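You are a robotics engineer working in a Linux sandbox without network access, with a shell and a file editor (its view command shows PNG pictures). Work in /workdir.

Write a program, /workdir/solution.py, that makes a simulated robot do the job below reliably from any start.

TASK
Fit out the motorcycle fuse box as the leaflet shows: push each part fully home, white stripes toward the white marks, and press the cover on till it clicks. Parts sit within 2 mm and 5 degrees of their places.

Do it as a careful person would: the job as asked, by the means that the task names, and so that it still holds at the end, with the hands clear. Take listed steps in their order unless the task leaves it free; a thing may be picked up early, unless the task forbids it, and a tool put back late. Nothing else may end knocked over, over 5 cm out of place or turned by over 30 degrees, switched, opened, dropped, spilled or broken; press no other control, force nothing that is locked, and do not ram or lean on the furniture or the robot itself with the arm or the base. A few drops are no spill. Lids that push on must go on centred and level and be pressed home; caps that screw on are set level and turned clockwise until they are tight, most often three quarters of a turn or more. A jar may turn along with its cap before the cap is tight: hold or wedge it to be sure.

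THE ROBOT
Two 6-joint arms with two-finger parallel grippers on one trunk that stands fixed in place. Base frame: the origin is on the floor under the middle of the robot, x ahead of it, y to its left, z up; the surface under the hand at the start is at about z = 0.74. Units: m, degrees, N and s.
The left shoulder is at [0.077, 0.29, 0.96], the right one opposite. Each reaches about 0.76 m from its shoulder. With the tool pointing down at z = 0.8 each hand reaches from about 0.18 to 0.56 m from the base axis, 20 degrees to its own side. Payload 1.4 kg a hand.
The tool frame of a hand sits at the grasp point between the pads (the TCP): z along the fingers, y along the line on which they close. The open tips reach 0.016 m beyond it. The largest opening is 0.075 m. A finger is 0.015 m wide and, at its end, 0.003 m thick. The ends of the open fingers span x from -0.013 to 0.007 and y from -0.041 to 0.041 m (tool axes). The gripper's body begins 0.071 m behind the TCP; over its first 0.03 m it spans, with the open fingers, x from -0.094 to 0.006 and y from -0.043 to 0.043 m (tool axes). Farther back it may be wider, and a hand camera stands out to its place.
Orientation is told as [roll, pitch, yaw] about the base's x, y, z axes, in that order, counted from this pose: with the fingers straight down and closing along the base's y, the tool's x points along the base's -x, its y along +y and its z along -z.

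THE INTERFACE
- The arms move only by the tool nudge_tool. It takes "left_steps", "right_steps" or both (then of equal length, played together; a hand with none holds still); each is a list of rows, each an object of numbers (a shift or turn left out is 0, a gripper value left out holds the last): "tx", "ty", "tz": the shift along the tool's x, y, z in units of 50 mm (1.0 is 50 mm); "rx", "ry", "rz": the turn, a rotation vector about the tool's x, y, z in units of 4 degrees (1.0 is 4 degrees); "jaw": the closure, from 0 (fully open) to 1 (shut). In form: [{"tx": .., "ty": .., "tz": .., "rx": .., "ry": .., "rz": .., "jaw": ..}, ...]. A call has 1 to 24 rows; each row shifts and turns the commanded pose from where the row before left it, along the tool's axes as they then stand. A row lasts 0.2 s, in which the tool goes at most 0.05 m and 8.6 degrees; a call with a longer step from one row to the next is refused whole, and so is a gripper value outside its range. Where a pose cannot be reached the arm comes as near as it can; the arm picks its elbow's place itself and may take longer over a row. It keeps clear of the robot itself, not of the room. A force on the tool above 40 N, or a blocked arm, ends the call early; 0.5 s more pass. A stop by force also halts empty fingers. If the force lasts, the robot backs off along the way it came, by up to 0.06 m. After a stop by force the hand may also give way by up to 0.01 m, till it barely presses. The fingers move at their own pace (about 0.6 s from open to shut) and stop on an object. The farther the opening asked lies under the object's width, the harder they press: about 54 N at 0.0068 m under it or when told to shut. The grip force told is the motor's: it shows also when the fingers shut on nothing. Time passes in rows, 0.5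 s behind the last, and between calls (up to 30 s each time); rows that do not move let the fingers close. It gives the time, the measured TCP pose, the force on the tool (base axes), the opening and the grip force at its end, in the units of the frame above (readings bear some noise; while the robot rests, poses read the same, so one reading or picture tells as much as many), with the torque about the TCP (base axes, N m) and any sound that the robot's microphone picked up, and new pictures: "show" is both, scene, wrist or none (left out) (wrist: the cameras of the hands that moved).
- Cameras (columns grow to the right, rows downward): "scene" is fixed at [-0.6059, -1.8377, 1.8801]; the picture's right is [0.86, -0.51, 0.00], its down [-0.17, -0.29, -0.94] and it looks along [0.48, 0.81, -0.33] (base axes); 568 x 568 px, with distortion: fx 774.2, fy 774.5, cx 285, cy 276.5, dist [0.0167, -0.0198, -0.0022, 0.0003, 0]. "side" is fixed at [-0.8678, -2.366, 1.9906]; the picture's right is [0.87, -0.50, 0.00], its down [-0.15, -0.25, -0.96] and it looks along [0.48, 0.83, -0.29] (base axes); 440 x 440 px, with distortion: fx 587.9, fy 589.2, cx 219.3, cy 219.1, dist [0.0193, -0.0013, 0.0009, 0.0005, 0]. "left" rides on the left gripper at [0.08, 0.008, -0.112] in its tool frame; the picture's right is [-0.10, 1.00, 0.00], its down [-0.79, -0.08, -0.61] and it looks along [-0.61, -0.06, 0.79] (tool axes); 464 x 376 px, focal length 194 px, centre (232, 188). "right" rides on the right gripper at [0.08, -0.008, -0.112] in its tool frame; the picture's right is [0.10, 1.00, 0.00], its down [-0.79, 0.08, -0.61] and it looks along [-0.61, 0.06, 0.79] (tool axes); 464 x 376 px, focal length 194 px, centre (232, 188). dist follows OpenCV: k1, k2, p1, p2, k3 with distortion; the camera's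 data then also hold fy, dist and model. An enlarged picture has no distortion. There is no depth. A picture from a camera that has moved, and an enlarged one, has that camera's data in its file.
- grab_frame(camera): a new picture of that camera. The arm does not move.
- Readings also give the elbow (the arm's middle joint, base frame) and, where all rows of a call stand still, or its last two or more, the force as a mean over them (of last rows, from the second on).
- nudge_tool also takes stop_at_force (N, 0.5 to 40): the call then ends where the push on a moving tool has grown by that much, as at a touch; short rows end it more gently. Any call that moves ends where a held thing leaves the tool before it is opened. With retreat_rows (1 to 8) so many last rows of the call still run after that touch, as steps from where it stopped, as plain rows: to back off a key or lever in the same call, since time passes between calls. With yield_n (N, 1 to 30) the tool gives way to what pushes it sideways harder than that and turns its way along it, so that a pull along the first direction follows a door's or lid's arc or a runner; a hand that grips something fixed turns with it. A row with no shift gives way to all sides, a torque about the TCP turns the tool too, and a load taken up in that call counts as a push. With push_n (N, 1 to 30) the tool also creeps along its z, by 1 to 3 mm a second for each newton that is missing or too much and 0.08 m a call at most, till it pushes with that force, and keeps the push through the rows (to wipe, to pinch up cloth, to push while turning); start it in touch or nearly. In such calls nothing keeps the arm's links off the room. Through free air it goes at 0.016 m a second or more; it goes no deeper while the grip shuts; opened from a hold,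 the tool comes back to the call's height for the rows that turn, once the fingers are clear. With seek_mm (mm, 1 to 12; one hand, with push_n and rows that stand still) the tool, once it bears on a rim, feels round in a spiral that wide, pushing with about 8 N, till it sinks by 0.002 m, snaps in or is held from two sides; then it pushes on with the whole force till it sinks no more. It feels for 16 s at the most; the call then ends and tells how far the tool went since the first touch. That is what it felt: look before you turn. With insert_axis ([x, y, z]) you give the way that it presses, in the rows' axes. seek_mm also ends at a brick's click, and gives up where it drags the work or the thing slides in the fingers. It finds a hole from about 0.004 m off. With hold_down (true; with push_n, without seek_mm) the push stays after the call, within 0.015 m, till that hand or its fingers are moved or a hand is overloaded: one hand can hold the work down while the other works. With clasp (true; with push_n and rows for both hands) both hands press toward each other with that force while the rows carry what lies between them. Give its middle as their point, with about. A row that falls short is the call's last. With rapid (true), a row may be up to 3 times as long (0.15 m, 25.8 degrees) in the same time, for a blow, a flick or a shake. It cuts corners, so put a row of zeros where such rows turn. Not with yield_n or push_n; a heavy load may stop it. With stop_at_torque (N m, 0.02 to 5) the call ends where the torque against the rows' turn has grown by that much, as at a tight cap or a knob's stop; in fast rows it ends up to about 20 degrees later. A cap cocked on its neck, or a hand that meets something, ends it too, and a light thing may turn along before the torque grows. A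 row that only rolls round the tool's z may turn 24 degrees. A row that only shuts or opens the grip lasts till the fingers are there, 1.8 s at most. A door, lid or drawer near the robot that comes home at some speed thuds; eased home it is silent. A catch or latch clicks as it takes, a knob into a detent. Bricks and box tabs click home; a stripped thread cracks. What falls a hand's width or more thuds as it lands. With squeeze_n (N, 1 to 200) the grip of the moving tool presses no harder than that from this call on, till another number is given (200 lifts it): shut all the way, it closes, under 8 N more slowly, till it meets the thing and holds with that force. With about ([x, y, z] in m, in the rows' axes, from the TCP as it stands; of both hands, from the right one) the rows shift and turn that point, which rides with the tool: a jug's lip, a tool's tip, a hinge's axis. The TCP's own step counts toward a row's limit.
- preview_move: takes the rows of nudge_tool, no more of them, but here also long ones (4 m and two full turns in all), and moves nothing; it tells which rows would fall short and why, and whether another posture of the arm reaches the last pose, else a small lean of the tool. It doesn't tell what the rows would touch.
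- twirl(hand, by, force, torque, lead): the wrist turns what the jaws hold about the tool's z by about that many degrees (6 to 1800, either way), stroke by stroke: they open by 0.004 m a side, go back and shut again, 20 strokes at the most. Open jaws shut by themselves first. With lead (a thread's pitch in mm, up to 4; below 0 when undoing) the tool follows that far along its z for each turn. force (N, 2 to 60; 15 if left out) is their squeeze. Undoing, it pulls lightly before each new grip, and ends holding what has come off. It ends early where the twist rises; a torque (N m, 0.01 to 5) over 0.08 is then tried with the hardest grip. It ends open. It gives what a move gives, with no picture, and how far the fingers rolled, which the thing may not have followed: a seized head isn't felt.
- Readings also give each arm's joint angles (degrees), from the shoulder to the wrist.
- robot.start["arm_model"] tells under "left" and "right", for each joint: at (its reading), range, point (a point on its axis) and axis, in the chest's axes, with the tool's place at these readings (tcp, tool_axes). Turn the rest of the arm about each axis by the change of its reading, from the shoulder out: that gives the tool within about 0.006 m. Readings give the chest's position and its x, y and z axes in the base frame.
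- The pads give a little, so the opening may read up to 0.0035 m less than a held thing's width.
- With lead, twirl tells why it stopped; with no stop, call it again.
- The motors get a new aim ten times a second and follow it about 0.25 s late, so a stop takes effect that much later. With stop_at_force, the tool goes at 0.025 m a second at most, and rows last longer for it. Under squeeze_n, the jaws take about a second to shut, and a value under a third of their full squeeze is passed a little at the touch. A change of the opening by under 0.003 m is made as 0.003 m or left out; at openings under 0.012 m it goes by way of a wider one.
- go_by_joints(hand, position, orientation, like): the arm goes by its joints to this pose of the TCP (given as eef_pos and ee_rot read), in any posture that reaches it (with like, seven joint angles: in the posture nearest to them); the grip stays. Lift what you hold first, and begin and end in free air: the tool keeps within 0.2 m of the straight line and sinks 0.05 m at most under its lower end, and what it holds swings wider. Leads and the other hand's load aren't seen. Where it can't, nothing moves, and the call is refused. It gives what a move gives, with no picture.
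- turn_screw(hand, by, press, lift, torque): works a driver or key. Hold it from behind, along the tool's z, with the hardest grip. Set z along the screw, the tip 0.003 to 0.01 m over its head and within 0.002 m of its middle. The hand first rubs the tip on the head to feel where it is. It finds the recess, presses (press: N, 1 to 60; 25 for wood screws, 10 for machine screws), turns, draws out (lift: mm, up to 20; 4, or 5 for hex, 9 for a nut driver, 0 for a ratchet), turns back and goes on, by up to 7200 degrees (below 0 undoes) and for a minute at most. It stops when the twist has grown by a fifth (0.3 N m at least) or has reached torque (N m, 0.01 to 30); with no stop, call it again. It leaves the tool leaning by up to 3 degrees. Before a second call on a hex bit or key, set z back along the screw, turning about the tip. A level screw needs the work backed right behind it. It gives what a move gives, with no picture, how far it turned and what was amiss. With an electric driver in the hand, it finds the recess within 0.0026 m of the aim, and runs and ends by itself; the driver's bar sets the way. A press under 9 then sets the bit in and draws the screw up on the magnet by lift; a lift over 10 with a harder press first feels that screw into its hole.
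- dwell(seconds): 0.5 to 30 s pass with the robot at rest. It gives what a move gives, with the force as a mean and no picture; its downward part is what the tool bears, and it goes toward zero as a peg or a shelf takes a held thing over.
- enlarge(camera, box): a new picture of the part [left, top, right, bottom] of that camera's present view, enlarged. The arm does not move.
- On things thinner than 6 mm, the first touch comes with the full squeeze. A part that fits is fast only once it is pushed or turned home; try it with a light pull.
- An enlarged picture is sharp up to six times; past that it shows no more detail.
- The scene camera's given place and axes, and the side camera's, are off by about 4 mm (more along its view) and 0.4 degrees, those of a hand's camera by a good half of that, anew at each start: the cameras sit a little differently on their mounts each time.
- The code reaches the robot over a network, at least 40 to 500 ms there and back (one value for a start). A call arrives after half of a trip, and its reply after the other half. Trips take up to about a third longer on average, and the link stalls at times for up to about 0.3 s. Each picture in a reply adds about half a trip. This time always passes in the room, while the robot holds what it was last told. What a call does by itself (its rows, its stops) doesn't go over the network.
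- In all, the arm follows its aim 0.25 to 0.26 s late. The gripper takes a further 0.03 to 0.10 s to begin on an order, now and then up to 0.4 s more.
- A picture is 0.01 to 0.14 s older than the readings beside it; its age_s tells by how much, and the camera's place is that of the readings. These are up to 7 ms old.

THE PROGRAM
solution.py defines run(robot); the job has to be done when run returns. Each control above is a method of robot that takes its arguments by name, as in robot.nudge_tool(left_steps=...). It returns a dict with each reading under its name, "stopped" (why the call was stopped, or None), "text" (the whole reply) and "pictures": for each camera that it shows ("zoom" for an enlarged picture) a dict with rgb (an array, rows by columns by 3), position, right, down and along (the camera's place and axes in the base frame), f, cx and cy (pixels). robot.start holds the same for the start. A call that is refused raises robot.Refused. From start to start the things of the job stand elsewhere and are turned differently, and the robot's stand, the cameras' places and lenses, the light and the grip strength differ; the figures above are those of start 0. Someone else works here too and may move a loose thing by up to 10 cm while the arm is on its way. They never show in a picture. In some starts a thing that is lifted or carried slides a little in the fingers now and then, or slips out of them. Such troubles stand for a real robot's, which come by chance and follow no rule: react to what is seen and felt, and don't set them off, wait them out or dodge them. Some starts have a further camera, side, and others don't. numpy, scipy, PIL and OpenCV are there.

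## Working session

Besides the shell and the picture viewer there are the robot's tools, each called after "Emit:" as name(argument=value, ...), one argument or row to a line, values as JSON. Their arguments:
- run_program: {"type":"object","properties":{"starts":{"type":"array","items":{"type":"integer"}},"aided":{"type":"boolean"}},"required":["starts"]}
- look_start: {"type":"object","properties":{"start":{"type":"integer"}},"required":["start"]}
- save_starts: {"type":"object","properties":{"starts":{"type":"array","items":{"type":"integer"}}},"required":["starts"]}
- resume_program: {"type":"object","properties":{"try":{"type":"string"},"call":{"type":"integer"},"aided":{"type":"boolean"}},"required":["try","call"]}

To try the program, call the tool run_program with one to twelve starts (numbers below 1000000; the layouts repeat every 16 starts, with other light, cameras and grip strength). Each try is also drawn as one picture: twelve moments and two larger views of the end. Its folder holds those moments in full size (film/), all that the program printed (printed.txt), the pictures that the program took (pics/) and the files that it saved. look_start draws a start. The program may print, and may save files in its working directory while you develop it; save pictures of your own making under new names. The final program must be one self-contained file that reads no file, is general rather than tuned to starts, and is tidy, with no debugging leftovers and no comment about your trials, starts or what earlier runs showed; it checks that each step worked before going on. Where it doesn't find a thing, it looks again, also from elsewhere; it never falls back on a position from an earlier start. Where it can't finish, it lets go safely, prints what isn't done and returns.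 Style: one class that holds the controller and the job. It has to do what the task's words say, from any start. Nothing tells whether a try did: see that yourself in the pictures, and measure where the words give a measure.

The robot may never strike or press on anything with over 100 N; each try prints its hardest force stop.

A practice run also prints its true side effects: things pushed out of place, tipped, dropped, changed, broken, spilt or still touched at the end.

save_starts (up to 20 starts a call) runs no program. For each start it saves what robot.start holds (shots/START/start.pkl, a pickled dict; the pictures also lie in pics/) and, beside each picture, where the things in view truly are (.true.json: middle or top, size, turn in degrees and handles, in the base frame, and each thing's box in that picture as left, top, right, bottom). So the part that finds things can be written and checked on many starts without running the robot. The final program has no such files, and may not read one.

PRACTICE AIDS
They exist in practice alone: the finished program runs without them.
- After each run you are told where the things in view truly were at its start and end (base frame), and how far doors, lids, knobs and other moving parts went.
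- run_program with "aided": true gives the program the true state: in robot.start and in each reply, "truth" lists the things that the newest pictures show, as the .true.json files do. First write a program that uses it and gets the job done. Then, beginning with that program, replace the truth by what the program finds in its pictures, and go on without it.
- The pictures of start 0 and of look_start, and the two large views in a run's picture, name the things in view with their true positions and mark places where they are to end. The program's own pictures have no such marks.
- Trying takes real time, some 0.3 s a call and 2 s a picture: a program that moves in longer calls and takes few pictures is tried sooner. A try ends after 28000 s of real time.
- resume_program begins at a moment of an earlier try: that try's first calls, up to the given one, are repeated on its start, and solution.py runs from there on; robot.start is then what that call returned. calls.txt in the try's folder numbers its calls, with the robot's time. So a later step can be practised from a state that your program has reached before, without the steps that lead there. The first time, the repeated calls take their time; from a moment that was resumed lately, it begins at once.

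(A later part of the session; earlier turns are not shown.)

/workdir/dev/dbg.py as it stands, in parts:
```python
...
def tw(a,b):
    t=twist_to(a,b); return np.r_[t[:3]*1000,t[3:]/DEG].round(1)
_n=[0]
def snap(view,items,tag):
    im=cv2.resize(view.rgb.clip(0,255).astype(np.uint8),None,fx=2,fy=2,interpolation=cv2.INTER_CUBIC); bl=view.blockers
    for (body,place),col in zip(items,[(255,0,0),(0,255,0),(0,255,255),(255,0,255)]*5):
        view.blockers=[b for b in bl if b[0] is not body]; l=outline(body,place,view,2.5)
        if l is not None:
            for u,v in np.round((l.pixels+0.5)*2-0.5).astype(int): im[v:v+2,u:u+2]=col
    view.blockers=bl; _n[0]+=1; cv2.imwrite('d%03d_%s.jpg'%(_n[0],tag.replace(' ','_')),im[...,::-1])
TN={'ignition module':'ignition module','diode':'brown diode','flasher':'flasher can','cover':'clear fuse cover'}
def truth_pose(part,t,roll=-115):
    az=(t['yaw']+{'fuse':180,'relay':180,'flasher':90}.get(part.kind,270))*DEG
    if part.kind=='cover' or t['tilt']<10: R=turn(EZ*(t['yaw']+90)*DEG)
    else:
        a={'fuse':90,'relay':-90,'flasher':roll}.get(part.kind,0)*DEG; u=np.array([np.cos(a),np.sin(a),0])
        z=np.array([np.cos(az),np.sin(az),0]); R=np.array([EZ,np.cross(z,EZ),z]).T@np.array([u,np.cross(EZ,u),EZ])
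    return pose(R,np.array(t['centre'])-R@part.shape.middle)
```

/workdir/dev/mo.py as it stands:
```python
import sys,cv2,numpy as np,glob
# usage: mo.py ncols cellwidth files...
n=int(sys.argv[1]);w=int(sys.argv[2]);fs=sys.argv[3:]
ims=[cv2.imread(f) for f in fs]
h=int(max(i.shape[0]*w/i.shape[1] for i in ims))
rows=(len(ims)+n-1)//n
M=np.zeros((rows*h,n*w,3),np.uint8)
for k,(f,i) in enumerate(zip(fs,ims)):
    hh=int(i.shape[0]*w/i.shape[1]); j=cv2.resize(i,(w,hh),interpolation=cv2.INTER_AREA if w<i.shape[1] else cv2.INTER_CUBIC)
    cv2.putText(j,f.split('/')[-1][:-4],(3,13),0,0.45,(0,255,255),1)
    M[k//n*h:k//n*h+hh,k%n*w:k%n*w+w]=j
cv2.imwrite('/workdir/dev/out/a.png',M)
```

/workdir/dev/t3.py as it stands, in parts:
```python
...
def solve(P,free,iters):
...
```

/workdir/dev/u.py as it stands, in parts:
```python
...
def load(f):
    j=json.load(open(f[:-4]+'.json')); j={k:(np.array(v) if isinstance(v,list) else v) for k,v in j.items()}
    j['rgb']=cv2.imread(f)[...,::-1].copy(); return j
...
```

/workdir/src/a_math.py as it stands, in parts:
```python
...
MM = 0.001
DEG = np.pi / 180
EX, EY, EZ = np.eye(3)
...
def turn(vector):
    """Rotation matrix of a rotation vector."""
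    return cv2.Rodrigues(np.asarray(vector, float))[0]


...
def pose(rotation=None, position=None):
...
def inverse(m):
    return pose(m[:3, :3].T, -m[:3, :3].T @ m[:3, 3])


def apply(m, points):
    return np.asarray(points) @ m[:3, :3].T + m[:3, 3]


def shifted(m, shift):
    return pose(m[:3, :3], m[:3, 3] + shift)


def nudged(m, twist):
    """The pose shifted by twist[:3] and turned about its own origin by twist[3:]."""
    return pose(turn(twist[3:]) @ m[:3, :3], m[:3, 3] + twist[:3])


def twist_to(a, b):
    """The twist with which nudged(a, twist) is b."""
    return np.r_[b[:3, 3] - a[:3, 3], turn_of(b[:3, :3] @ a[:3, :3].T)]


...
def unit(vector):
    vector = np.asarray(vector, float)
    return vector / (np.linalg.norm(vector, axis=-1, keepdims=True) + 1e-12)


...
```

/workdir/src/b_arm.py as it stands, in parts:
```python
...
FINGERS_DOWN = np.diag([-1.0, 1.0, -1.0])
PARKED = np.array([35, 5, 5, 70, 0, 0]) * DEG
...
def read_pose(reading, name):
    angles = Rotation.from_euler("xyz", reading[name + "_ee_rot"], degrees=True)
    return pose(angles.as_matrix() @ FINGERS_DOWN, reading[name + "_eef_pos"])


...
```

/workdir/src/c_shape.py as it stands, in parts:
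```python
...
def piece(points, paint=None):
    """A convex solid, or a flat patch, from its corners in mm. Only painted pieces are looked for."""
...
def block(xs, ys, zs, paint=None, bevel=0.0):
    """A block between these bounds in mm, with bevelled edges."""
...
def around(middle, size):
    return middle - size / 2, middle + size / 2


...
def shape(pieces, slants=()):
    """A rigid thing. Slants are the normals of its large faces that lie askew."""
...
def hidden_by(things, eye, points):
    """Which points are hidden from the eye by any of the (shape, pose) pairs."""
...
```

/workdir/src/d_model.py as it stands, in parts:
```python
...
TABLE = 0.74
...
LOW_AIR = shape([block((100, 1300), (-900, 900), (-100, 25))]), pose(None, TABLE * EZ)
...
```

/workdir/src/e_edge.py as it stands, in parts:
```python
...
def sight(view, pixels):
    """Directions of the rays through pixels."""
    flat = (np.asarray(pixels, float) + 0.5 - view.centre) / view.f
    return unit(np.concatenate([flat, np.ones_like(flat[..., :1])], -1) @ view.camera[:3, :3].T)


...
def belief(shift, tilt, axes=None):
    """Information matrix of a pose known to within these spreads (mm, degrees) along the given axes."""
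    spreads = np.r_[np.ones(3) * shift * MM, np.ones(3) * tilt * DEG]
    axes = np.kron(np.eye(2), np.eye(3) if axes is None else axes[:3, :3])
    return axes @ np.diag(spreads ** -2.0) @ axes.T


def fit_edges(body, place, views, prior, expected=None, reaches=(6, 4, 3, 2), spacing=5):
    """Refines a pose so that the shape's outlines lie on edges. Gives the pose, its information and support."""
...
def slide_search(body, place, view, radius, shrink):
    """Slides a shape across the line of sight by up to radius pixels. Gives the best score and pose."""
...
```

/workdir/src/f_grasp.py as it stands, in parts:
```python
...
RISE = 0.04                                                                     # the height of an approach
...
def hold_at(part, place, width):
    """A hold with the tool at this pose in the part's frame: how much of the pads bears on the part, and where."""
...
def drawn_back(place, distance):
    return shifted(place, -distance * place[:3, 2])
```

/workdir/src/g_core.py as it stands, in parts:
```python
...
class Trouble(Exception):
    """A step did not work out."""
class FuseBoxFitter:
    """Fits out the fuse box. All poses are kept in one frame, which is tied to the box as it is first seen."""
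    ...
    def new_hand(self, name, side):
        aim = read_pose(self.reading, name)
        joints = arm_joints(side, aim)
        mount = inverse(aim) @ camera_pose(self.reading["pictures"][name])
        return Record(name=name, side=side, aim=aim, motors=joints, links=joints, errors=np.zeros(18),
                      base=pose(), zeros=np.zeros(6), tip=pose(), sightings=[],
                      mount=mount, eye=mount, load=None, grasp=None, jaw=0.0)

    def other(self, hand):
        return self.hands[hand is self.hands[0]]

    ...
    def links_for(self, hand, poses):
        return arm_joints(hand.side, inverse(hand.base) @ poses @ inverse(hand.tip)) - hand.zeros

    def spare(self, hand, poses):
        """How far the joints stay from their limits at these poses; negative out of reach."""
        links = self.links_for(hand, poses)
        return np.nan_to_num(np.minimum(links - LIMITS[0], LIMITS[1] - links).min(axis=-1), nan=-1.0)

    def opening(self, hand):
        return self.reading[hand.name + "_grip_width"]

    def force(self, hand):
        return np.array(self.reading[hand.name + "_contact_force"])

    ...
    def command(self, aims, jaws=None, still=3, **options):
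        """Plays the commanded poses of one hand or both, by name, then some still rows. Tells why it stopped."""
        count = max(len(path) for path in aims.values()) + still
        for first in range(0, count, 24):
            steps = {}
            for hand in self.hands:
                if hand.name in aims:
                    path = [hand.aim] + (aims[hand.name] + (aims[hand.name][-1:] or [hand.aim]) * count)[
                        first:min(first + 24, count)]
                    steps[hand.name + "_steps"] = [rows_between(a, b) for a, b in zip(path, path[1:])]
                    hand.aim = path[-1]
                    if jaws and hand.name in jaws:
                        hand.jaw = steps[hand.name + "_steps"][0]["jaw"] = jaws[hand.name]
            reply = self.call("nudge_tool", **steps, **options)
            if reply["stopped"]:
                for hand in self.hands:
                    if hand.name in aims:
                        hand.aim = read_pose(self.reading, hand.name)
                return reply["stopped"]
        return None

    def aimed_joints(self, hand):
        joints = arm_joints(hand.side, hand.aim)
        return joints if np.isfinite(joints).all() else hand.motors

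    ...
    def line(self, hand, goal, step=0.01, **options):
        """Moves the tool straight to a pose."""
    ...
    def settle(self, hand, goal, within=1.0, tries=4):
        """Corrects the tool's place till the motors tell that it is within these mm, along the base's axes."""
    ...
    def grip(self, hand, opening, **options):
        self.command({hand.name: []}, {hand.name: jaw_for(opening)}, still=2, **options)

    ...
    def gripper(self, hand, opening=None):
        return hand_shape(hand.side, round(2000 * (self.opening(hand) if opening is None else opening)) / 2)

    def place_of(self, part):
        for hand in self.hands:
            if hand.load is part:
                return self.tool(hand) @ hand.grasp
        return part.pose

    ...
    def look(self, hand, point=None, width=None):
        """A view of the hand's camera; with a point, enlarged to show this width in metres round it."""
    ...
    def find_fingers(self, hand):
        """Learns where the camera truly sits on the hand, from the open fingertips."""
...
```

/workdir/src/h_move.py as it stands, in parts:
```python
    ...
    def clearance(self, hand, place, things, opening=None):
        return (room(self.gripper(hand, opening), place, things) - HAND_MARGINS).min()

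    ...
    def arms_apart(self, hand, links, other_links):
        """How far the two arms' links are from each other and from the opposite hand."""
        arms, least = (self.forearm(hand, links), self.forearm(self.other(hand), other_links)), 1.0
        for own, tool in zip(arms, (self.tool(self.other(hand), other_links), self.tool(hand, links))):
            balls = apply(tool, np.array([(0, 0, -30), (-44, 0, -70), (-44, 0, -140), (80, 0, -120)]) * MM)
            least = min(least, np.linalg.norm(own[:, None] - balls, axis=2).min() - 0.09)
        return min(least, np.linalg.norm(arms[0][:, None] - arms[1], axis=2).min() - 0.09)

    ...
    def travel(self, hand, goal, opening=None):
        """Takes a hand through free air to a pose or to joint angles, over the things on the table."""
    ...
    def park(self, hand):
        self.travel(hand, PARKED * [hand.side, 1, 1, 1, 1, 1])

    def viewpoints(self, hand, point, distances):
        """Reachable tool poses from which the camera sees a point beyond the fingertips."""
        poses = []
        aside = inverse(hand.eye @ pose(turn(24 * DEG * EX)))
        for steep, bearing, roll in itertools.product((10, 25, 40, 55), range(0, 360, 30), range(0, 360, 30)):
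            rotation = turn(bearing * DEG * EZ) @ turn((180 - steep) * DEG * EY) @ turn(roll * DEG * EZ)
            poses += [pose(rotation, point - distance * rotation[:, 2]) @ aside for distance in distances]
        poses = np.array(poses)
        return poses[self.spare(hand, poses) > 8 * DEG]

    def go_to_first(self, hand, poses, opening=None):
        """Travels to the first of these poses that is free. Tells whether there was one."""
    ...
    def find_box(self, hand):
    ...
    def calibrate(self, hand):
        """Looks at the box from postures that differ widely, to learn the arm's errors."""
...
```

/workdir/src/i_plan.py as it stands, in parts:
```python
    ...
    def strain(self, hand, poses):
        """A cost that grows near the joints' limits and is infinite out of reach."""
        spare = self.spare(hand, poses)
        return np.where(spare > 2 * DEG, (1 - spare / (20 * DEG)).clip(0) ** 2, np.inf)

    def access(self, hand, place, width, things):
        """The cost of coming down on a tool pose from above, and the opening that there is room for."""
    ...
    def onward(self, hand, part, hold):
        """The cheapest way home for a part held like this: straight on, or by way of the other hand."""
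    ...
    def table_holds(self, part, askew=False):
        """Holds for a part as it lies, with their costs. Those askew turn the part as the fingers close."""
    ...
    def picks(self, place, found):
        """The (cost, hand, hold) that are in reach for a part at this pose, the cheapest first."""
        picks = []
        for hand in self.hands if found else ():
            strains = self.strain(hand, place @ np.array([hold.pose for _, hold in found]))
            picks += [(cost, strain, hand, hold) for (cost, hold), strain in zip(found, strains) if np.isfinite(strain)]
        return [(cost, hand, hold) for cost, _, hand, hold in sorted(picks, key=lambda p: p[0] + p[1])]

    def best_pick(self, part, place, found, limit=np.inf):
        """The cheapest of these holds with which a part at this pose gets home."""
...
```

```bash
cd /workdir && cat > src/j_track.py <<'EOF'

    # ------------------------------------------------------------ measuring parts

    def close_up(self, hand, part, place, margin=0.045):
        view = self.look(hand, apply(place, part.shape.middle), 2 * part.shape.radius + margin)
        view.blockers = self.things(part)
        return view

    def refit(self, part, place, view, prior, doubt, starts=None):
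        """Fits a part that lies within doubt metres of a pose, across the line of sight."""
        scale = view.f / np.linalg.norm(place[:3, 3] - view.camera[:3, 3])
        found = sorted((slide_search(part.shape, start, view, doubt * scale, 3) for start in starts or [place]),
                       key=lambda f: -f[0])
        return max((fit_edges(part.shape, start, [view], prior, place, (8, 6, 4, 3, 2, 2), 4)
                    for start in [place] + [start for _, start in found[:4]]), key=evidence)

    def track(self, hand, part, place, prior, doubt):
        """The pose of a part that should lie near this one, as a hand's camera sees it."""
        fit = self.refit(part, place, self.close_up(hand, part, place), prior, doubt)
        if not convincing(part, fit):
            raise Trouble("the part is not where it was")
        return fit.pose

    def check_grasp(self, hand):
        """Measures how the part lies in the fingers, where it may have slid or turned."""
        part, tool = hand.load, self.tool(hand)
        if self.opening(hand) < hand.width - 4.5 * MM:
            raise Trouble("the part has left the fingers")
        place = self.place_of(part)
        view = self.close_up(hand, part, place)
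        fit = self.refit(part, place, view, belief((2, 0.5, 2), (1.5, 6, 1.5), tool), 4 * MM)
        if not convincing(part, fit):
            pivot = pose(None, apply(place, part.shape.middle))
            starts = [pivot @ pose(turn(tool[:3, 1] * a * DEG)) @ inverse(pivot) @ place for a in range(-60, 61, 10)]
            fit = self.refit(part, place, view, belief((6, 0.7, 6), (3, 30, 3), tool), 12 * MM, starts)
        if convincing(part, fit):
            hand.grasp = inverse(tool) @ fit.pose
        return convincing(part, fit)

    def watch(self, hand, part, seat):
        """Puts a hand where its camera sees the part go into this seat, from another side than the first hand."""
        worker = self.other(hand)
        above = shifted(seat, (2 * MM - part.shape.corners[:, 2].min()) * EZ)
        tool = above @ inverse(worker.grasp)
        point, own = seat[:3, 3] + 0.01 * EZ, (tool @ worker.eye)[:3, 3]
        poses = self.viewpoints(hand, point, (0.19, 0.24))
        poses = poses[np.linalg.norm(poses[:, :3, 3] - tool[:3, 3], axis=1) > 0.06]
        eyes = (poses @ hand.eye)[:, :3, 3]
        things = self.things(part, *self.hands) + [(self.gripper(worker), tool)]
        marks = apply(above, np.vstack([part.shape.corners[::3], part.shape.corners[::5] * (1, 1, 0)]))
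        merits = {}
        for eye in eyes:
            key = tuple(np.round(eye, 4))
            if key not in merits:
                way = unit(eye - point)
                merits[key] = (np.linalg.norm(np.cross(way, unit(own - point))) - 2 * abs(way[2] - 0.62)
                               - 2 * hidden_by(things, eye, marks).mean() - 3 * np.linalg.norm(eye - point))
        merit = np.array([merits[tuple(np.round(eye, 4))] for eye in eyes]) - self.strain(hand, poses)
        things += self.furniture + [LOW_AIR, (self.gripper(worker), shifted(tool, RISE * EZ))]
        worker_links = self.links_for(worker, tool)
        free = (place for place in poses[np.argsort(-merit)[:200]]
                if self.clearance(hand, place, things, 0.075) > 20 * MM
                and self.arms_apart(hand, self.links_for(hand, place), worker_links) > 0.015)
        return self.go_to_first(hand, free, 0.075)

    def place_over_box(self, part, hands):
        """Where a held part truly is over the box: each camera sees both at once."""
        place = self.place_of(part)
        info = belief(1.5, 1.5)
        for hand in hands:
            view = self.look(hand, place[:3, 3], 2 * part.shape.radius + 0.07)
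            view.blockers = self.things(self.box)
            box = fit_edges(self.box.shape, self.box.pose, [view], belief(1.5, 0.2), reaches=(12, 8, 6, 4, 3, 2, 2))
            doubt = 1.2
            if box.support > 0.6 and box.count > 30:
                view.camera, doubt = self.box.pose @ inverse(box.pose) @ view.camera, 0.25
            view.blockers = self.things(part)
            fit = self.refit(part, place, view, belief(2, 2), 3 * MM)
            if convincing(part, fit):
                seen = np.linalg.inv(np.linalg.inv(fit.info) + np.linalg.inv(belief(doubt, 0.4)))
                sight_line = unit(place[:3, 3] - view.camera[:3, 3])
                along = np.r_[sight_line, 0, 0, 0] * 1.5 * MM
                seen = np.linalg.inv(np.linalg.inv(seen) + np.outer(along, along))
                info = info + seen
                place = nudged(place, np.linalg.solve(info, seen @ twist_to(place, fit.pose)))
        return place
EOF
cat >> src/e_edge.py <<'EOF'


def convincing(part, fit):
    return fit.count > 25 and fit.support > (0.45 if part.kind in ("flasher", "cover") else 0.55)
EOF
cat > src/k_steps.py <<'EOF'

    # ------------------------------------------------------------ handling parts

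    def close_on(self, hand, part, hold, place):
        """Shuts the fingers on a part at this pose, which squares it up between them."""
        self.grip(hand, 0, squeeze_n=SQUEEZE.get(part.kind, 200))
        if not hold.width - 4.5 * MM < self.opening(hand) < hold.width + 2.5 * MM:
            self.grip(hand, hold.width + 0.012)
            raise Trouble("the fingers missed the part")
        miss = twist_to(hold.pose, inverse(place) @ self.tool(hand))
        closing = hold.pose[:3, 1]
        miss = np.r_[miss[:3] - closing * (miss[:3] @ closing), closing * (miss[3:] @ closing)]
        hand.load, hand.grasp, hand.width = part, inverse(nudged(hold.pose, miss)), hold.width

    def let_go(self, hand, opening):
        if hand.load:
            hand.load.pose, hand.load = self.place_of(hand.load), None
        self.grip(hand, opening)

    def pick_up(self, part, pick):
        hand, hold = pick.hand, pick.hold
        self.park(self.other(hand))
        self.travel(hand, shifted(part.pose @ hold.pose, RISE * EZ), pick.opening)
        part.pose = self.track(hand, part, part.pose, belief((3, 3, 1.5), (1.5, 1.5, 6)), 6 * MM)
        self.line(hand, shifted(part.pose @ hold.pose, 0.015 * EZ))
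        part.pose = self.track(hand, part, part.pose, belief(1.2, (1, 1, 3)), 3 * MM)
        goal = part.pose @ hold.pose
        tips = apply(goal, self.gripper(hand).solids[0].points)[:, 2].min()
        if tips < apply(part.pose, part.shape.corners)[:, 2].min() + 1.5 * MM:
            self.settle(hand, shifted(goal, 7 * MM * EZ), (0.8, 0.8, 3))
            self.line(hand, shifted(goal, -3 * MM * EZ), 0.002, stop_at_force=5)
        else:
            self.line(hand, goal, stop_at_force=10)
            self.settle(hand, goal, 1.2, 2)
        self.close_on(hand, part, hold, part.pose)
        self.line(hand, shifted(self.tool(hand), RISE * EZ))

    def hand_over(self, giver, way):
        part, taker, take = giver.load, self.other(giver), way.take
        self.park(taker)
        self.travel(giver, way.meeting @ inverse(giver.grasp))
        self.check_grasp(giver)
        place = self.place_of(part)
        self.travel(taker, drawn_back(place @ take.pose, RISE), take.width + 0.010)
        place = self.track(taker, part, place, belief(2, 2), 6 * MM)
        self.line(taker, drawn_back(place @ take.pose, 0.018))
        place = self.track(taker, part, place, belief(1.2, 1.5), 3 * MM)
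        self.line(taker, place @ take.pose, stop_at_force=10)
        self.settle(taker, place @ take.pose, 0.9)
        self.close_on(taker, part, take, place)
        giver.load = None
        self.grip(giver, giver.width + 8 * MM)
        self.line(giver, drawn_back(self.tool(giver), RISE))

    def insert(self, hand, way):
        part, watcher = hand.load, self.other(hand)
        length = -part.shape.corners[:, 2].min()
        self.park(watcher)
        self.travel(hand, shifted(way.seat, (length + 0.02) * EZ) @ inverse(hand.grasp))
        cameras = [hand] + [watcher] * self.watch(watcher, part, way.seat)
        above = shifted(way.seat, (length + 3 * MM) * EZ)
        for _ in range(4):
            self.line(hand, above @ inverse(hand.grasp))
            self.settle(hand, above @ inverse(hand.grasp), (0.5, 0.5, 1.5), 5)
            place = self.place_over_box(part, cameras)
            hand.grasp = inverse(self.tool(hand)) @ place
            miss = twist_to(place, above)
            if np.abs(miss[:2]).max() < 0.7 * MM and np.abs(miss[3:]).max() < 1.8 * DEG:
                break
        self.push_in(hand, part, way, cameras)
EOF
cat >> src/f_grasp.py <<'EOF'
EOF
python3 - <<'EOF'
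p='/workdir/src/f_grasp.py'; s=open(p).read()
s=s.replace("TURNS =","SQUEEZE = {\"cover\": 18}\nTURNS =")
open(p,'w').write(s)
p='/workdir/src/g_core.py'; s=open(p).read()
s=s.replace("load=None, grasp=None, jaw=0.0","load=None, grasp=None, width=0.0").replace("hand.jaw = steps","steps")
open(p,'w').write(s)
p='/workdir/src/h_move.py'; s=open(p).read()
s=s.replace('''        self.travel(hand, PARKED * [hand.side, 1, 1, 1, 1, 1])''','''        parked = PARKED * [hand.side, 1, 1, 1, 1, 1]
        if np.abs(hand.links - parked).max() > 3 * DEG:
            self.travel(hand, parked)''')
s=s.replace("(10, 25, 40, 55), range(0, 360, 30)","(10, 25, 40, 52, 64), range(0, 360, 20)")
open(p,'w').write(s)
p='/workdir/dev/dbg.py'; s=open(p).read()
s+='''
LOG=open('trace.txt','w')
def log(*a): print(*a,file=LOG,flush=True)
def seed(c):
    LAY=pickle.load(open('/workdir/dev/out/layouts.pkl','rb')); T=c.robot.start['truth']
    k=max(range(16),key=lambda k:sum(any(np.linalg.norm(np.array(t['centre'])-u['centre'])<0.003 for u in LAY[k]) for t in T)); L=list(LAY[k])
    if k==0: L.append(dict(name='purple blade fuse',centre=[0.664,-0.16,0.742],yaw=-157.,tilt=88))
    H=[t for t in L if 'holder' in t['name']]; t=[t for t in H if 'fuse' in t['name']]
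    b=np.array(t[0]['centre'])+[0.017,-0.28,0] if t else np.array(H[0]['centre'])+[0.007,0.28,0]
    W=c.box.pose@inverse(pose(None,[b[0],b[1],TABLE])); c.W=W
    for t in H: c.furniture.append((shape([block(around(0,t['size'][0]*1000),around(0,t['size'][1]*1000),(-8,8))]),W@pose(turn(EZ*t['yaw']*DEG),t['centre'])))
    c.furniture.append((shape([piece([(x,y,z) for y in (-110,230) for x,z in ((168,0),(230,210),(330,0))])],[(-.96,0,.28)]),c.box.pose))
    for p in c.parts:
        n=TN.get(p.name,'black relay' if p.kind=='relay' else p.paint+' blade fuse'); t=[t for t in L if t['name']==n]
        if t: L.remove(t[0]); p.pose=W@truth_pose(p,t[0])
def desc(h): return 'c%s z%s a%d p%s'%(np.round(h.pose[:3,1],1)+0,np.round(h.pose[:3,2],1)+0,h.area,(h.pose[:3,3]*1000).round().astype(int))
def trace(c):
    rf=c.refit
    def refit(part,place,view,prior,doubt,starts=None):
        f=rf(part,place,view,prior,doubt,starts); snap(view,[(part.shape,f.pose)],part.name[:6]); who=sys._getframe(1).f_code.co_name
        log('  d%03d'%_n[0],who,'s%.2f n%d'%(f.support,f.count),tw(place,f.pose)); return f
    c.refit=refit
    cl=c.call
    def call(control,**a):
        r=cl(control,**a); c.ncall+=1; x={k:v for k,v in a.items() if 'steps' not in k}
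        extra=[l for l in r['text'].split('\\n') if not l.startswith(('left','right','chest','clock'))]
        if r['stopped'] or extra or 'push_n' in x:
            h=[h for h in c.hands if h.name+'_steps' in a][0]; log('  call',x,r['stopped'],extra,c.force(h),round(c.opening(h)*1000,1))
        return r
    c.call=call; c.ncall=0
import sys
'''
open(p,'w').write(s)
EOF
cat > dev/e10.py <<'EOF'
def push_in(self,hand,part,way,cameras):
    def where(tag): log(tag,tw(way.seat,self.place_of(part)),self.force(hand),round(self.opening(hand)*1000,1))
    where('above')
    ax=[float(v) for v in -self.tool(hand)[2,:3]]
    goal=shifted(way.seat,-3*MM*EZ)@inverse(hand.grasp)
    self.line(hand,goal,0.002,stop_at_force=6); where('touch')
    p=self.place_over_box(part,cameras); log('seen',tw(way.seat,p))
    for n in (10,20,30):
        self.command({hand.name:[]},still=10,push_n=n,insert_axis=ax); where('push%d'%n)
    p=self.place_over_box(part,cameras); log('seen',tw(way.seat,p))
    self.command({hand.name:[]},still=10,push_n=1,insert_axis=ax); where('relax')
    hand.aim=read_pose(self.reading,hand.name)
    self.let_go(hand,way.opening); self.line(hand,shifted(self.tool(hand),RISE*EZ))
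    part.pose=way.seat; p=self.place_over_box(part,cameras); log('final',tw(way.seat,p)); part.home=True
FuseBoxFitter.push_in=push_in
def run(robot):
    c=FuseBoxFitter(robot); trace(c)
    for h in c.hands: c.park(h); c.find_fingers(h)
    c.find_box(c.hands[0])
    for h in c.hands: c.calibrate(h); c.park(h)
    seed(c)
    for p in c.parts[:-1]:
        try:
            b=c.best_pick(p,p.pose,c.table_holds(p))
            if not b or p.kind=='flasher': continue
            log(p.name,b.hand.name,desc(b.hold)); c.pick_up(p,b); h=b.hand; log('opening',c.opening(h))
            for k in range(2):
                c.check_grasp(h); hold=hold_at(p,inverse(h.grasp),h.width); way=c.onward(h,p,hold); log('held',desc(hold),way.cost)
                if not np.isfinite(way.cost): raise Trouble('no way')
                if way.take is None: c.insert(h,way); break
                log('take',desc(way.take)); c.hand_over(h,way); h=c.other(h); log('opening',c.opening(h))
        except Trouble as e:
            log('TROUBLE',e); print(p.name,e)
            if any(h.load for h in c.hands): return
            for h in c.hands: c.park(h)
EOF
./mk dev/dbg.py dev/e10.py
```

```text
(no output)
```

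Emit:
run_program(
  starts=[0],
  aided=true,
)

```text
start 0: the program ran to its end; ended at 440 s after 217 calls; force stops 0; side effects: none; picture: runs/015_start0/film.png
truly, at the start (base frame, m): red blade fuse middle [0.584, 0.049, 0.742], turned 146.0 degrees; green blade fuse middle [0.474, 0.023, 0.742], turned 66.0 degrees; blue blade fuse middle [0.535, 0.074, 0.742], turned -63.0 degrees; orange blade fuse middle [0.366, 0.062, 0.742], turned 164.0 degrees; yellow blade fuse middle [0.647, 0.092, 0.742], turned 160.0 degrees; purple blade fuse middle [0.664, -0.16, 0.742], turned -157.0 degrees; black relay middle [0.346, -0.029, 0.754], turned 33.0 degrees; black relay middle [0.414, -0.271, 0.754], turned -54.0 degrees; black relay middle [0.406, -0.381, 0.754], turned 33.0 degrees; flasher can middle [0.519, 0.324, 0.755], turned -34.0 degrees; ignition module middle [0.421, -0.491, 0.752], turned -148.0 degrees; brown diode middle [0.414, 0.222, 0.746], turned 95.0 degrees; clear fuse cover middle [0.35, -0.137, 0.752], turned -13.0 degrees; fuse holder middle [0.535, 0.16, 0.748], turned -90.0 degrees
truly, at the end (base frame, m): red blade fuse middle [0.584, 0.049, 0.742], turned 146.0 degrees; green blade fuse middle [0.48, 0.018, 0.742], turned 66.0 degrees; blue blade fuse middle [0.535, 0.074, 0.742], turned -63.0 degrees; orange blade fuse middle [0.366, 0.062, 0.742], turned 164.0 degrees; yellow blade fuse middle [0.647, 0.092, 0.742], turned 160.0 degrees; purple blade fuse middle [0.664, -0.16, 0.742], turned -157.0 degrees; black relay middle [0.562, -0.045, 0.782], turned -90.0 degrees; black relay middle [0.562, -0.095, 0.785], turned -90.0 degrees; black relay middle [0.562, -0.146, 0.786], turned -90.0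 degrees; flasher can middle [0.519, 0.324, 0.755], turned -34.0 degrees; ignition module middle [0.421, -0.491, 0.752], turned -148.0 degrees; brown diode middle [0.414, 0.222, 0.746], turned 95.0 degrees; clear fuse cover middle [0.35, -0.137, 0.752], turned -13.0 degrees; relay holder middle [0.545, -0.4, 0.748], turned -90.0 degrees
green fuse the fingers missed the part
```

```bash
cd /workdir && cut -c1-260 runs/015_start0/trace.txt
```

```text
start relay left c[1. 0. 0.] z[0. 1. 0.] a325 p[ 0 -4  6]
  d001 track s0.97 n193 [ 1.1  0.1  0.1  0.1 -0.  -0.2]
  d002 track s0.95 n188 [-0.5  0.8 -0.7  0.1  0.1 -0. ]
opening 0.027
  d003 check_grasp s0.93 n156 [ 0.4 -0.   1.9 -0.1 -0.  -0.2]
held c[1. 0. 0.] z[0. 1. 0.] a347 p[ 0 -2  6] 1.4978610107841528
take c[0. 1. 0.] z[ 0.5  0.  -0.9] a268 p[-3  0 24]
  d004 check_grasp s0.89 n155 [ 0.2  0.3 -0.3  0.   0.3 -0.2]
  d005 track s0.91 n155 [ 2.3 -0.6  1.4  0.4 -0.3 -0.1]
  d006 track s0.93 n152 [-1.   1.2  0.5  0.1 -0.   0.2]
opening 0.027
  d007 check_grasp s0.88 n221 [-0.5  0.   0.3 -0.2  0.3 -0.3]
held c[0. 1. 0.] z[ 0.5  0.  -0.9] a286 p[-3  0 23] 0.3998425342814233
  d008 place_over_box s0.77 n179 [ 0.1  0.1 -1.5 -0.1 -0.1 -0.1]
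  d009 place_over_box s0.84 n123 [ 0.1 -0.8 -0.7 -0.1  0.3  0.2]
  d010 place_over_box s0.80 n177 [ 1.8  0.8  1.2 -0.1 -0.2 -0. ]
  d011 place_over_box s0.89 n127 [ 0.1 -0.6 -0.4 -0.3  0.1 -0.1]
  d012 place_over_box s0.80 n177 [ 1.   0.3  0.4  0.2 -0.1  0.2]
  d013 place_over_box s0.90 n127 [ 0.1 -0.7 -0.5 -0.2  0.2 -0.1]
  d014 place_over_box s0.81 n177 [ 1.3  0.5 -0.1  0.2 -0.1  0.1]
  d015 place_over_box s0.87 n128 [ 0.2 -0.7 -0.6 -0.3  0.2 -0.2]
above [ 2.1  1.5 13.   0.1 -0.1  0.1] [0.9 0.6 0.1] 27.0
  call {'stop_at_force': 6} stopped in row 7 (right hand): the force on the tool changed by as much as was asked; the commanded pose now lies on the row's line, as far along as the tool got ["stopped in row 7 (right hand): the force on the tool changed by as m
touch [-0.3 -0.1  5.7 -0.2  0.3  0.1] [-3.7 -1.8 -1.4] 27.0
  d016 place_over_box s0.78 n156 [ 2.4  0.4 -0.1  0.2 -0.4  0.2]
  d017 place_over_box s0.86 n109 [-0.3 -0.9 -0.5 -0.5  0.2 -0.3]
seen [ 0.2  0.   6.5 -0.3  0.1  0.1]
  call {'push_n': 10, 'insert_axis': [0.509008111419482, -0.00196521238035627, 0.8607594788612394]} None [] [-3.1 -0.4 11.1] 27.0
push10 [-0.4 -1.9  2.1 -0.6 -0.  -0.1] [-3.1 -0.4 11.1] 27.0
  call {'push_n': 20, 'insert_axis': [0.509008111419482, -0.00196521238035627, 0.8607594788612394]} None [] [-9.5 -2.8 19.3] 27.0
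push20 [ 0.1 -2.5 -0.4 -0.9 -0.2 -0.3] [-9.5 -2.8 19.3] 27.0
  call {'push_n': 30, 'insert_axis': [0.509008111419482, -0.00196521238035627, 0.8607594788612394]} None ['heard: snap'] [-10.   -3.9  29.2] 27.0
push30 [-1.2 -3.4 -9.5 -1.1  0.1 -0.3] [-10.   -3.9  29.2] 27.0
  d018 place_over_box s0.77 n118 [1.2 1.2 1.7 0.1 0.1 0.7]
  d019 place_over_box s0.35 n65 [1.4 1.9 2.5 0.2 0.4 0.9]
seen [-0.5 -2.7 -8.4 -1.   0.2  0.3]
  call {'push_n': 1, 'insert_axis': [0.509008111419482, -0.00196521238035627, 0.8607594788612394]} None [] [-2.3 -1.   1.9] 27.0
relax [ 0.1 -1.2 -2.4 -0.7 -0.1 -0.1] [-2.3 -1.   1.9] 27.0
  d020 place_over_box s0.92 n146 [ 0.7  0.1 -0.2 -0.8  0.1  0. ]
  d021 place_over_box s0.87 n159 [ 0.2 -0.5 -0.3 -0.2  0.1 -0. ]
final [ 0.2  0.   0.2 -0.8  0.1  0. ]
lights relay right c[-1.  0.  0.] z[ 0.   0.9 -0.4] a296 p[ 0 -4 22]
  d022 track s0.89 n196 [-1.8 -2.8 -0.7 -0.3  0.1 -0.9]
  d023 track s0.88 n190 [-0.1  0.4  0.4 -0.  -0.1 -0. ]
  call {'stop_at_force': 10} stopped in row 4 (right hand): the force on the tool changed by as much as was asked; the commanded pose now lies on the row's line, as far along as the tool got ["stopped in row 4 (right hand): the force on the tool changed by as 
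opening 0.027
  d024 check_grasp s0.88 n173 [-0.9 -1.3 -0.2  0.3 -0.1 -0.2]
held c[-1.  0.  0.] z[ 0.   0.9 -0.4] a300 p[ 1 -3 22] 1.6224618752710955
  d025 place_over_box s0.70 n123 [ 0.8 -0.8 -1.2  0.1  0.1  0.1]
  d026 place_over_box s0.83 n97 [ 0.3 -1.3 -0.5  0.6  0.  -0.2]
  d027 place_over_box s0.72 n136 [-0.8 -0.9 -0.8 -0.7  0.   0.3]
  d028 place_over_box s0.87 n90 [ 0.1 -0.9 -0.4  0.1  0.2 -0.6]
  d029 place_over_box s0.72 n135 [-1.   0.2  0.3 -0.4  0.   0.4]
  d030 place_over_box s0.89 n87 [ 0.1 -0.2 -0.3  0.3  0.2 -0.5]
  d031 place_over_box s0.71 n134 [-1.1 -0.1 -0.6 -0.3 -0.1  0.4]
  d032 place_over_box s0.86 n88 [ 0.1 -0.2 -0.3  0.3  0.2 -0.7]
above [-1.4  0.2 12.8 -0.3  0.1  0.2] [ 0.7 -0.4 -0.1] 27.0
  call {'stop_at_force': 6} stopped in row 7 (right hand): the force on the tool changed by as much as was asked; the commanded pose now lies on the row's line, as far along as the tool got ["stopped in row 7 (right hand): the force on the tool changed by as m
touch [-1.   3.  10.8  1.4  0.2  0.1] [ 1.4 -1.4  1.3] 27.0
  d033 place_over_box s0.71 n126 [-0.7  1.6 -0.5  0.2  0.1  0.5]
  d034 place_over_box s0.91 n78 [ 0.2 -3.2 -0.5  0.3  0.2 -0.9]
seen [-1.5  1.3 10.1  1.7  0.4  0.2]
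  call {'push_n': 10, 'insert_axis': [0.9015298050340932, -0.003845783404595185, 0.4326999197887544]} None [] [-2.5 -5.7  9.9] 27.0
push10 [-1.9  3.3  8.1  2.4  0.7  0.1] [-2.5 -5.7  9.9] 27.0
  call {'push_n': 20, 'insert_axis': [0.9015298050340932, -0.003845783404595185, 0.4326999197887544]} None [] [ -5.7 -13.1  19.3] 27.0
push20 [-2.7  4.2  6.2  5.1  1.6  0.1] [ -5.7 -13.1  19.3] 27.0
  call {'push_n': 30, 'insert_axis': [0.9015298050340932, -0.003845783404595185, 0.4326999197887544]} None [] [ -4.7 -15.1  30.1] 27.0
push30 [-2.8  4.7 -5.3  5.3  1.8  0.2] [ -4.7 -15.1  30.1] 27.0
  d035 place_over_box s0.00 n0 [0. 0. 0. 0. 0. 0.]
  d036 place_over_box s0.23 n51 [ 0.1 -0.4 -0.1  0.5  1.   0.3]
seen [-2.8  4.7 -5.3  5.3  1.8  0.2]
  call {'push_n': 1, 'insert_axis': [0.9015298050340932, -0.003845783404595185, 0.4326999197887544]} None [] [ 0.4 -2.7  3.9] 27.0
relax [ 1.2  1.9  2.   2.6  0.2 -0.2] [ 0.4 -2.7  3.9] 27.0
  d037 place_over_box s0.74 n107 [-0.1  1.   0.7  1.1  0.1 -0.2]
  d038 place_over_box s0.83 n137 [ 0.7 -2.   0.7 -2.3  0.2 -0.4]
final [ 0.4 -1.2  1.3  0.1  0.3 -0.4]
fan relay right c[1. 0. 0.] z[ 0.   0.6 -0.8] a454 p[ 0 -2 17]
  d039 track s0.74 n161 [-0.  -0.5 -0.5 -0.4 -0.  -0.3]
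  d040 track s0.78 n154 [-0.6 -0.9 -0.6 -0.9  1.1 -0.4]
  call {'stop_at_force': 5} stopped in row 5 (right hand): the force on the tool changed by as much as was asked; the commanded pose now lies on the row's line, as far along as the tool got ["stopped in row 5 (right hand): the force on the tool changed by as m
opening 0.027
  d041 check_grasp s0.90 n111 [ 1.4  1.3  1.  -0.1 -0.2 -0.6]
held c[1. 0. 0.] z[ 0.   0.6 -0.8] a426 p[ 0 -2 19] 0.638475652275598
  d042 place_over_box s0.86 n90 [-0.7 -0.5 -1.1 -0.3  0.6 -0.3]
  d043 place_over_box s0.79 n113 [ 0.6 -1.3 -0.2 -0.5 -0.7  0.2]
  d044 place_over_box s0.85 n91 [ 0.2 -0.7 -0.9  0.   1.  -0. ]
  d045 place_over_box s0.78 n112 [ 0.6 -1.5 -0.5 -0.7 -0.9  0.1]
  d046 place_over_box s0.87 n91 [-0.9  0.2 -1.6 -0.3  0.8  0.1]
  d047 place_over_box s0.00 n0 [0. 0. 0. 0. 0. 0.]
above [ 0.3  0.2 13.   0.1 -0.   0.1] [ 0.5 -0.6  1.6] 27.0
  call {'stop_at_force': 6} stopped in row 5 (right hand): the force on the tool changed by as much as was asked; the commanded pose now lies on the row's line, as far along as the tool got ["stopped in row 5 (right hand): the force on the tool changed by as m
touch [-1.   2.4  8.8  1.4  0.7  0. ] [-2.5  0.6  0.1] 27.0
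  d048 place_over_box s0.85 n93 [-1.4  0.5 -1.8 -0.5  0.1  0.1]
  d049 place_over_box s0.00 n0 [0. 0. 0. 0. 0. 0.]
seen [-1.8  2.6  8.1  1.   0.7  0.1]
  call {'push_n': 10, 'insert_axis': [-0.663227961748499, -0.008167584599726283, 0.7483728758558386]} None [] [-4.5 -5.5  9.6] 27.0
push10 [-1.6  3.   4.7  3.2  1.2 -0.3] [-4.5 -5.5  9.6] 27.0
  call {'push_n': 20, 'insert_axis': [-0.663227961748499, -0.008167584599726283, 0.7483728758558386]} None [] [ -3.6 -13.5  19.5] 27.0
push20 [-2.5  3.6  1.2  6.4  1.2 -0.3] [ -3.6 -13.5  19.5] 27.0
  call {'push_n': 30, 'insert_axis': [-0.663227961748499, -0.008167584599726283, 0.7483728758558386]} None [] [ -8.4 -16.1  30.2] 27.0
push30 [-3.6  5.3 -1.6  8.6  1.6 -0.1] [ -8.4 -16.1  30.2] 27.0
  d050 place_over_box s0.81 n70 [-1.8  0.5 -1.8 -0.7  0.4 -0.1]
  d051 place_over_box s0.54 n84 [ 2.4  1.7 -2.5  0.6 -0.6 -0.8]
seen [-4.6  5.5 -2.3  8.   1.7 -0.2]
  call {'push_n': 1, 'insert_axis': [-0.663227961748499, -0.008167584599726283, 0.7483728758558386]} None [] [ 2.2 -2.4  1.9] 27.0
relax [-0.5  1.3  4.3  3.   0.4 -0.1] [ 2.2 -2.4  1.9] 27.0
  d052 place_over_box s0.77 n143 [-0.6 -0.7  1.9 -0.4  1.3  0.1]
  d053 place_over_box s0.00 n0 [0. 0. 0. 0. 0. 0.]
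final [-0.5 -0.6  0.8 -0.4  1.1  0.1]
green fuse left c[-1.  0.  0.] z[ 0.  -1.   0.3] a28 p[ 0 14  1]
  d054 track s0.90 n148 [-0.8  0.   1.2 -0.8  0.3  0.5]
  d055 track s0.91 n151 [ 1.   0.5 -0.   0.1  0.3  0.1]
TROUBLE the fingers missed the part
```

```bash
cd /workdir && R=runs/015_start0; python3 dev/mo.py 4 400 $R/d005* $R/d007* $R/d014* $R/d015* $R/d033* $R/d034* $R/d046* $R/d047* $R/d054* $R/d055*; tail -12 $R/calls.txt | cut -c1-330
```

```text
206 419.8 s nudge_tool
207 420.1 s enlarge
208 422.3 s nudge_tool
209 422.6 s enlarge
210 424.4 s nudge_tool
211 426.4 s nudge_tool
212 428.4 s nudge_tool
213 430.3 s nudge_tool
214 432.6 s nudge_tool
215 433.9 s nudge_tool
216 435.2 s nudge_tool
217 439.9 s nudge_tool
```

View /workdir/dev/out/a.png

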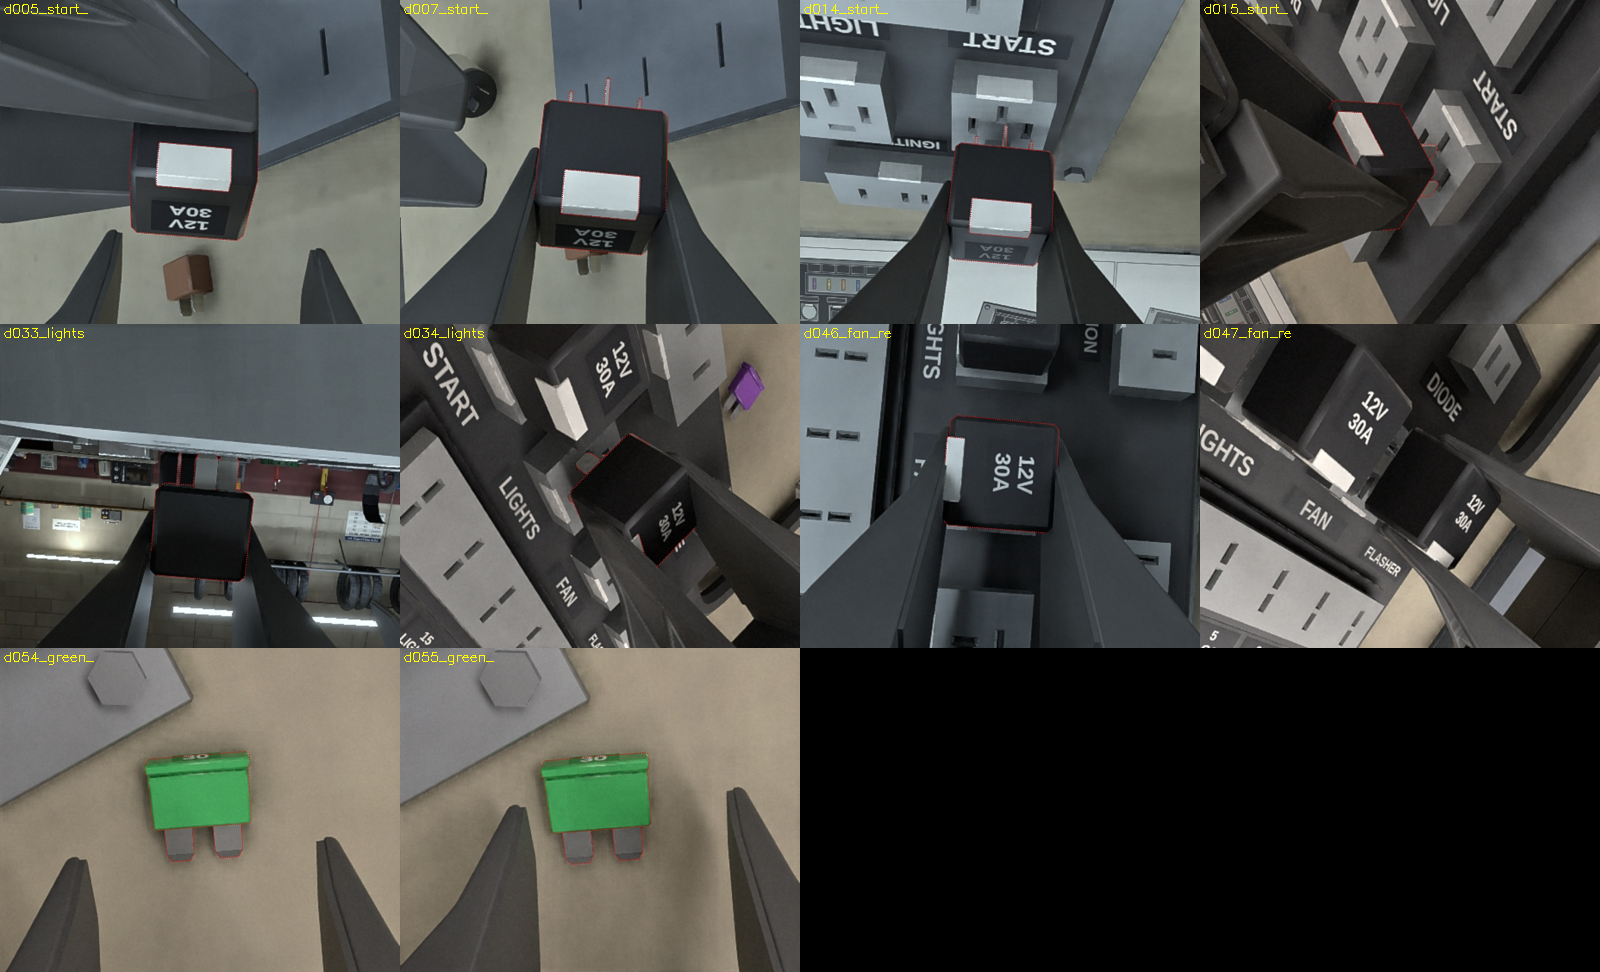

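```bash
cd /workdir && cat > dev/e11.py <<'EOF'
def run(robot):
    c=FuseBoxFitter(robot); trace(c); D=[]
    for h in c.hands: c.park(h); c.find_fingers(h)
    c.find_box(c.hands[0])
    for h in c.hands: c.calibrate(h); c.park(h)
    seed(c)
    for h,spot,R in ((c.hands[1],(-42,-52),turn(-25*DEG*EY)),(c.hands[1],(62,-50),turn(-45*DEG*EY)),(c.hands[0],(-42,52),turn(-30*DEG*EZ)@turn(-25*DEG*EY)@turn(-25*DEG*EX)),(c.hands[1],(-42,0),turn(35*DEG*EX)@turn(70*DEG*EZ))):
        M=pose(R@FINGERS_DOWN); tips=apply(M,c.gripper(h,0).solids[0].points); low=tips[tips[:,2].argmin()]
        M[:3,3]=apply(c.box.pose,np.r_[spot,34]*MM)-low
        if c.spare(h,M)<0.05: log('skip'); continue
        c.travel(h,shifted(M,0.04*EZ),0); c.line(h,shifted(M,0.006*EZ)); c.line(h,shifted(M,0.002*EZ))
        a0=h.aim
        for k in (0,2,4,6,9,12,15,18,21,24,16,8,0):
            s=c.command({h.name:[shifted(a0,-k*MM*EZ)]},still=4)
            v=c.look(h,M[:3,3],0.16); v.blockers=c.things(c.box); f=fit_edges(c.box.shape,c.box.pose,[v],belief(5,2),reaches=(12,8,6,4,3,2,2))
            if f.support<0.7:
                _,p=slide_search(c.box.shape,c.box.pose,v,50,3); f=fit_edges(c.box.shape,p,[v],belief(5,2),reaches=(12,8,6,4,3,2,2))
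            true=c.box.pose@inverse(f.pose)@c.tool(h)
            D.append(dict(side=h.side,k=k,aim=c.aimed_joints(h),motors=h.motors,true=c.links_for(h,true),zeros=h.zeros,F=np.array(c.reading[h.name+'_mean force']),T=np.array(c.reading[h.name+'_torque']),s=f.support))
            log(k,s and s[:40],D[-1]['F'],D[-1]['T'],'motor',tw(M,c.tool(h)),'true',tw(M,true),round(f.support,2))
            if s: break
        c.line(h,shifted(M,0.04*EZ)); c.park(h)
    pickle.dump(D,open('log.pkl','wb'))
    for p in c.parts[6:12]:
        try:
            th=c.things(p,*c.hands)+c.furniture
            for cost,h,hold in c.picks(p.pose,c.table_holds(p)):
                e,op=c.access(h,p.pose@hold.pose,hold.width,th)
                if np.isfinite(e): break
            else: continue
            log(p.name,h.name,desc(hold),op); c.pick_up(p,Record(hand=h,hold=hold,opening=op)); log('opening',c.opening(h)); c.check_grasp(h)
            c.line(h,shifted(c.tool(h),-0.037*EZ)); c.let_go(h,op); c.line(h,shifted(c.tool(h),0.04*EZ))
        except Trouble as e:
            log('TROUBLE',e); c.line(h,shifted(c.tool(h),0.04*EZ)); h.load=None
EOF
python3 - <<'EOF'
p='/workdir/dev/dbg.py'; s=open(p).read()
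s=s.replace("""        extra=[l for l in r['text'].split('\\n') if not l.startswith(('left','right','chest','clock'))]
        if r['stopped'] or extra or 'push_n' in x:""","""        extra=[l for l in r['text'].split('\\n') if not l.startswith(('left','right','chest','clock','stopped'))]
        if r['stopped'] or extra or 'push_n' in x or 'squeeze_n' in x:""").replace("log('  call',x,r['stopped'],extra","log('  call',x,r['stopped'] and r['stopped'][11:75],extra")
s=s.replace("    c.call=call; c.ncall=0","""    c.call=call; c.ncall=0
    co=c.close_on
    def close_on(hand,part,hold,place):
        log('  closing at',tw(hold.pose,inverse(place)@c.tool(hand)),c.force(hand))
        try: co(hand,part,hold,place)
        finally: snap(c.close_up(hand,part,place),[(part.shape,place),(c.gripper(hand),c.tool(hand))],'shut'); log('  d%03d'%_n[0])
    c.close_on=close_on""")
open(p,'w').write(s)
EOF
./mk dev/dbg.py dev/e11.py
```

```text
(no output)
```

Emit:
run_program(
  starts=[6],
  aided=true,
)

```text
start 6: the program ran to its end; ended at 374 s after 217 calls; force stops 0; side effects: none; picture: runs/016_start6/film.png
truly, at the start (base frame, m): red blade fuse middle [0.368, 0.273, 0.742], turned 74.0 degrees; green blade fuse middle [0.418, 0.151, 0.742], turned -67.0 degrees; blue blade fuse middle [0.417, 0.037, 0.742], turned 89.0 degrees; orange blade fuse middle [0.656, 0.168, 0.742], turned 66.0 degrees; yellow blade fuse middle [0.487, 0.314, 0.742], turned 163.0 degrees; purple blade fuse middle [0.641, 0.1, 0.742], turned 51.0 degrees; black relay middle [0.372, -0.279, 0.754], turned -149.0 degrees; black relay middle [0.727, -0.274, 0.754], turned -38.0 degrees; black relay middle [0.493, -0.234, 0.754], turned -65.0 degrees; flasher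 can middle [0.695, 0.07, 0.755], turned 86.0 degrees; ignition module middle [0.541, -0.215, 0.754], turned 112.0 degrees; brown diode middle [0.527, 0.098, 0.746], turned -169.0 degrees; clear fuse cover middle [0.322, -0.076, 0.752], turned 43.0 degrees; fuse holder middle [0.535, 0.21, 0.748], turned -90.0 degrees; relay holder middle [0.545, -0.35, 0.748], turned -90.0 degrees
truly, at the end (base frame, m): red blade fuse middle [0.363, 0.275, 0.742], turned 77.0 degrees; green blade fuse middle [0.415, 0.151, 0.742], turned -65.0 degrees; blue blade fuse middle [0.415, 0.039, 0.742], turned 91.0 degrees; orange blade fuse middle [0.656, 0.168, 0.742], turned 66.0 degrees; yellow blade fuse middle [0.484, 0.312, 0.742], turned 163.0 degrees; purple blade fuse middle [0.641, 0.1, 0.742], turned 51.0 degrees; black relay middle [0.372, -0.279, 0.754], turned -149.0 degrees; black relay middle [0.727, -0.274, 0.754], turned -38.0 degrees; black relay middle [0.493, -0.234, 0.754], turned -65.0 degrees; flasher can middle [0.695, 0.07, 0.755], turned 86.0 degrees; ignition module middle [0.541, -0.215, 0.754], turned 112.0 degrees; brown diode middle [0.527, 0.098, 0.746], turned -169.0 degrees; clear fuse cover middle [0.322, -0.076, 0.752], turned 43.0 degrees; fuse holder middle [0.535, 0.21, 0.748], turned -90.0 degrees; relay holder middle [0.545, -0.35, 0.748], turned -90.0 degrees; leaflet middle [0.833, 0.086, 0.873], turned -89.0 degrees
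```

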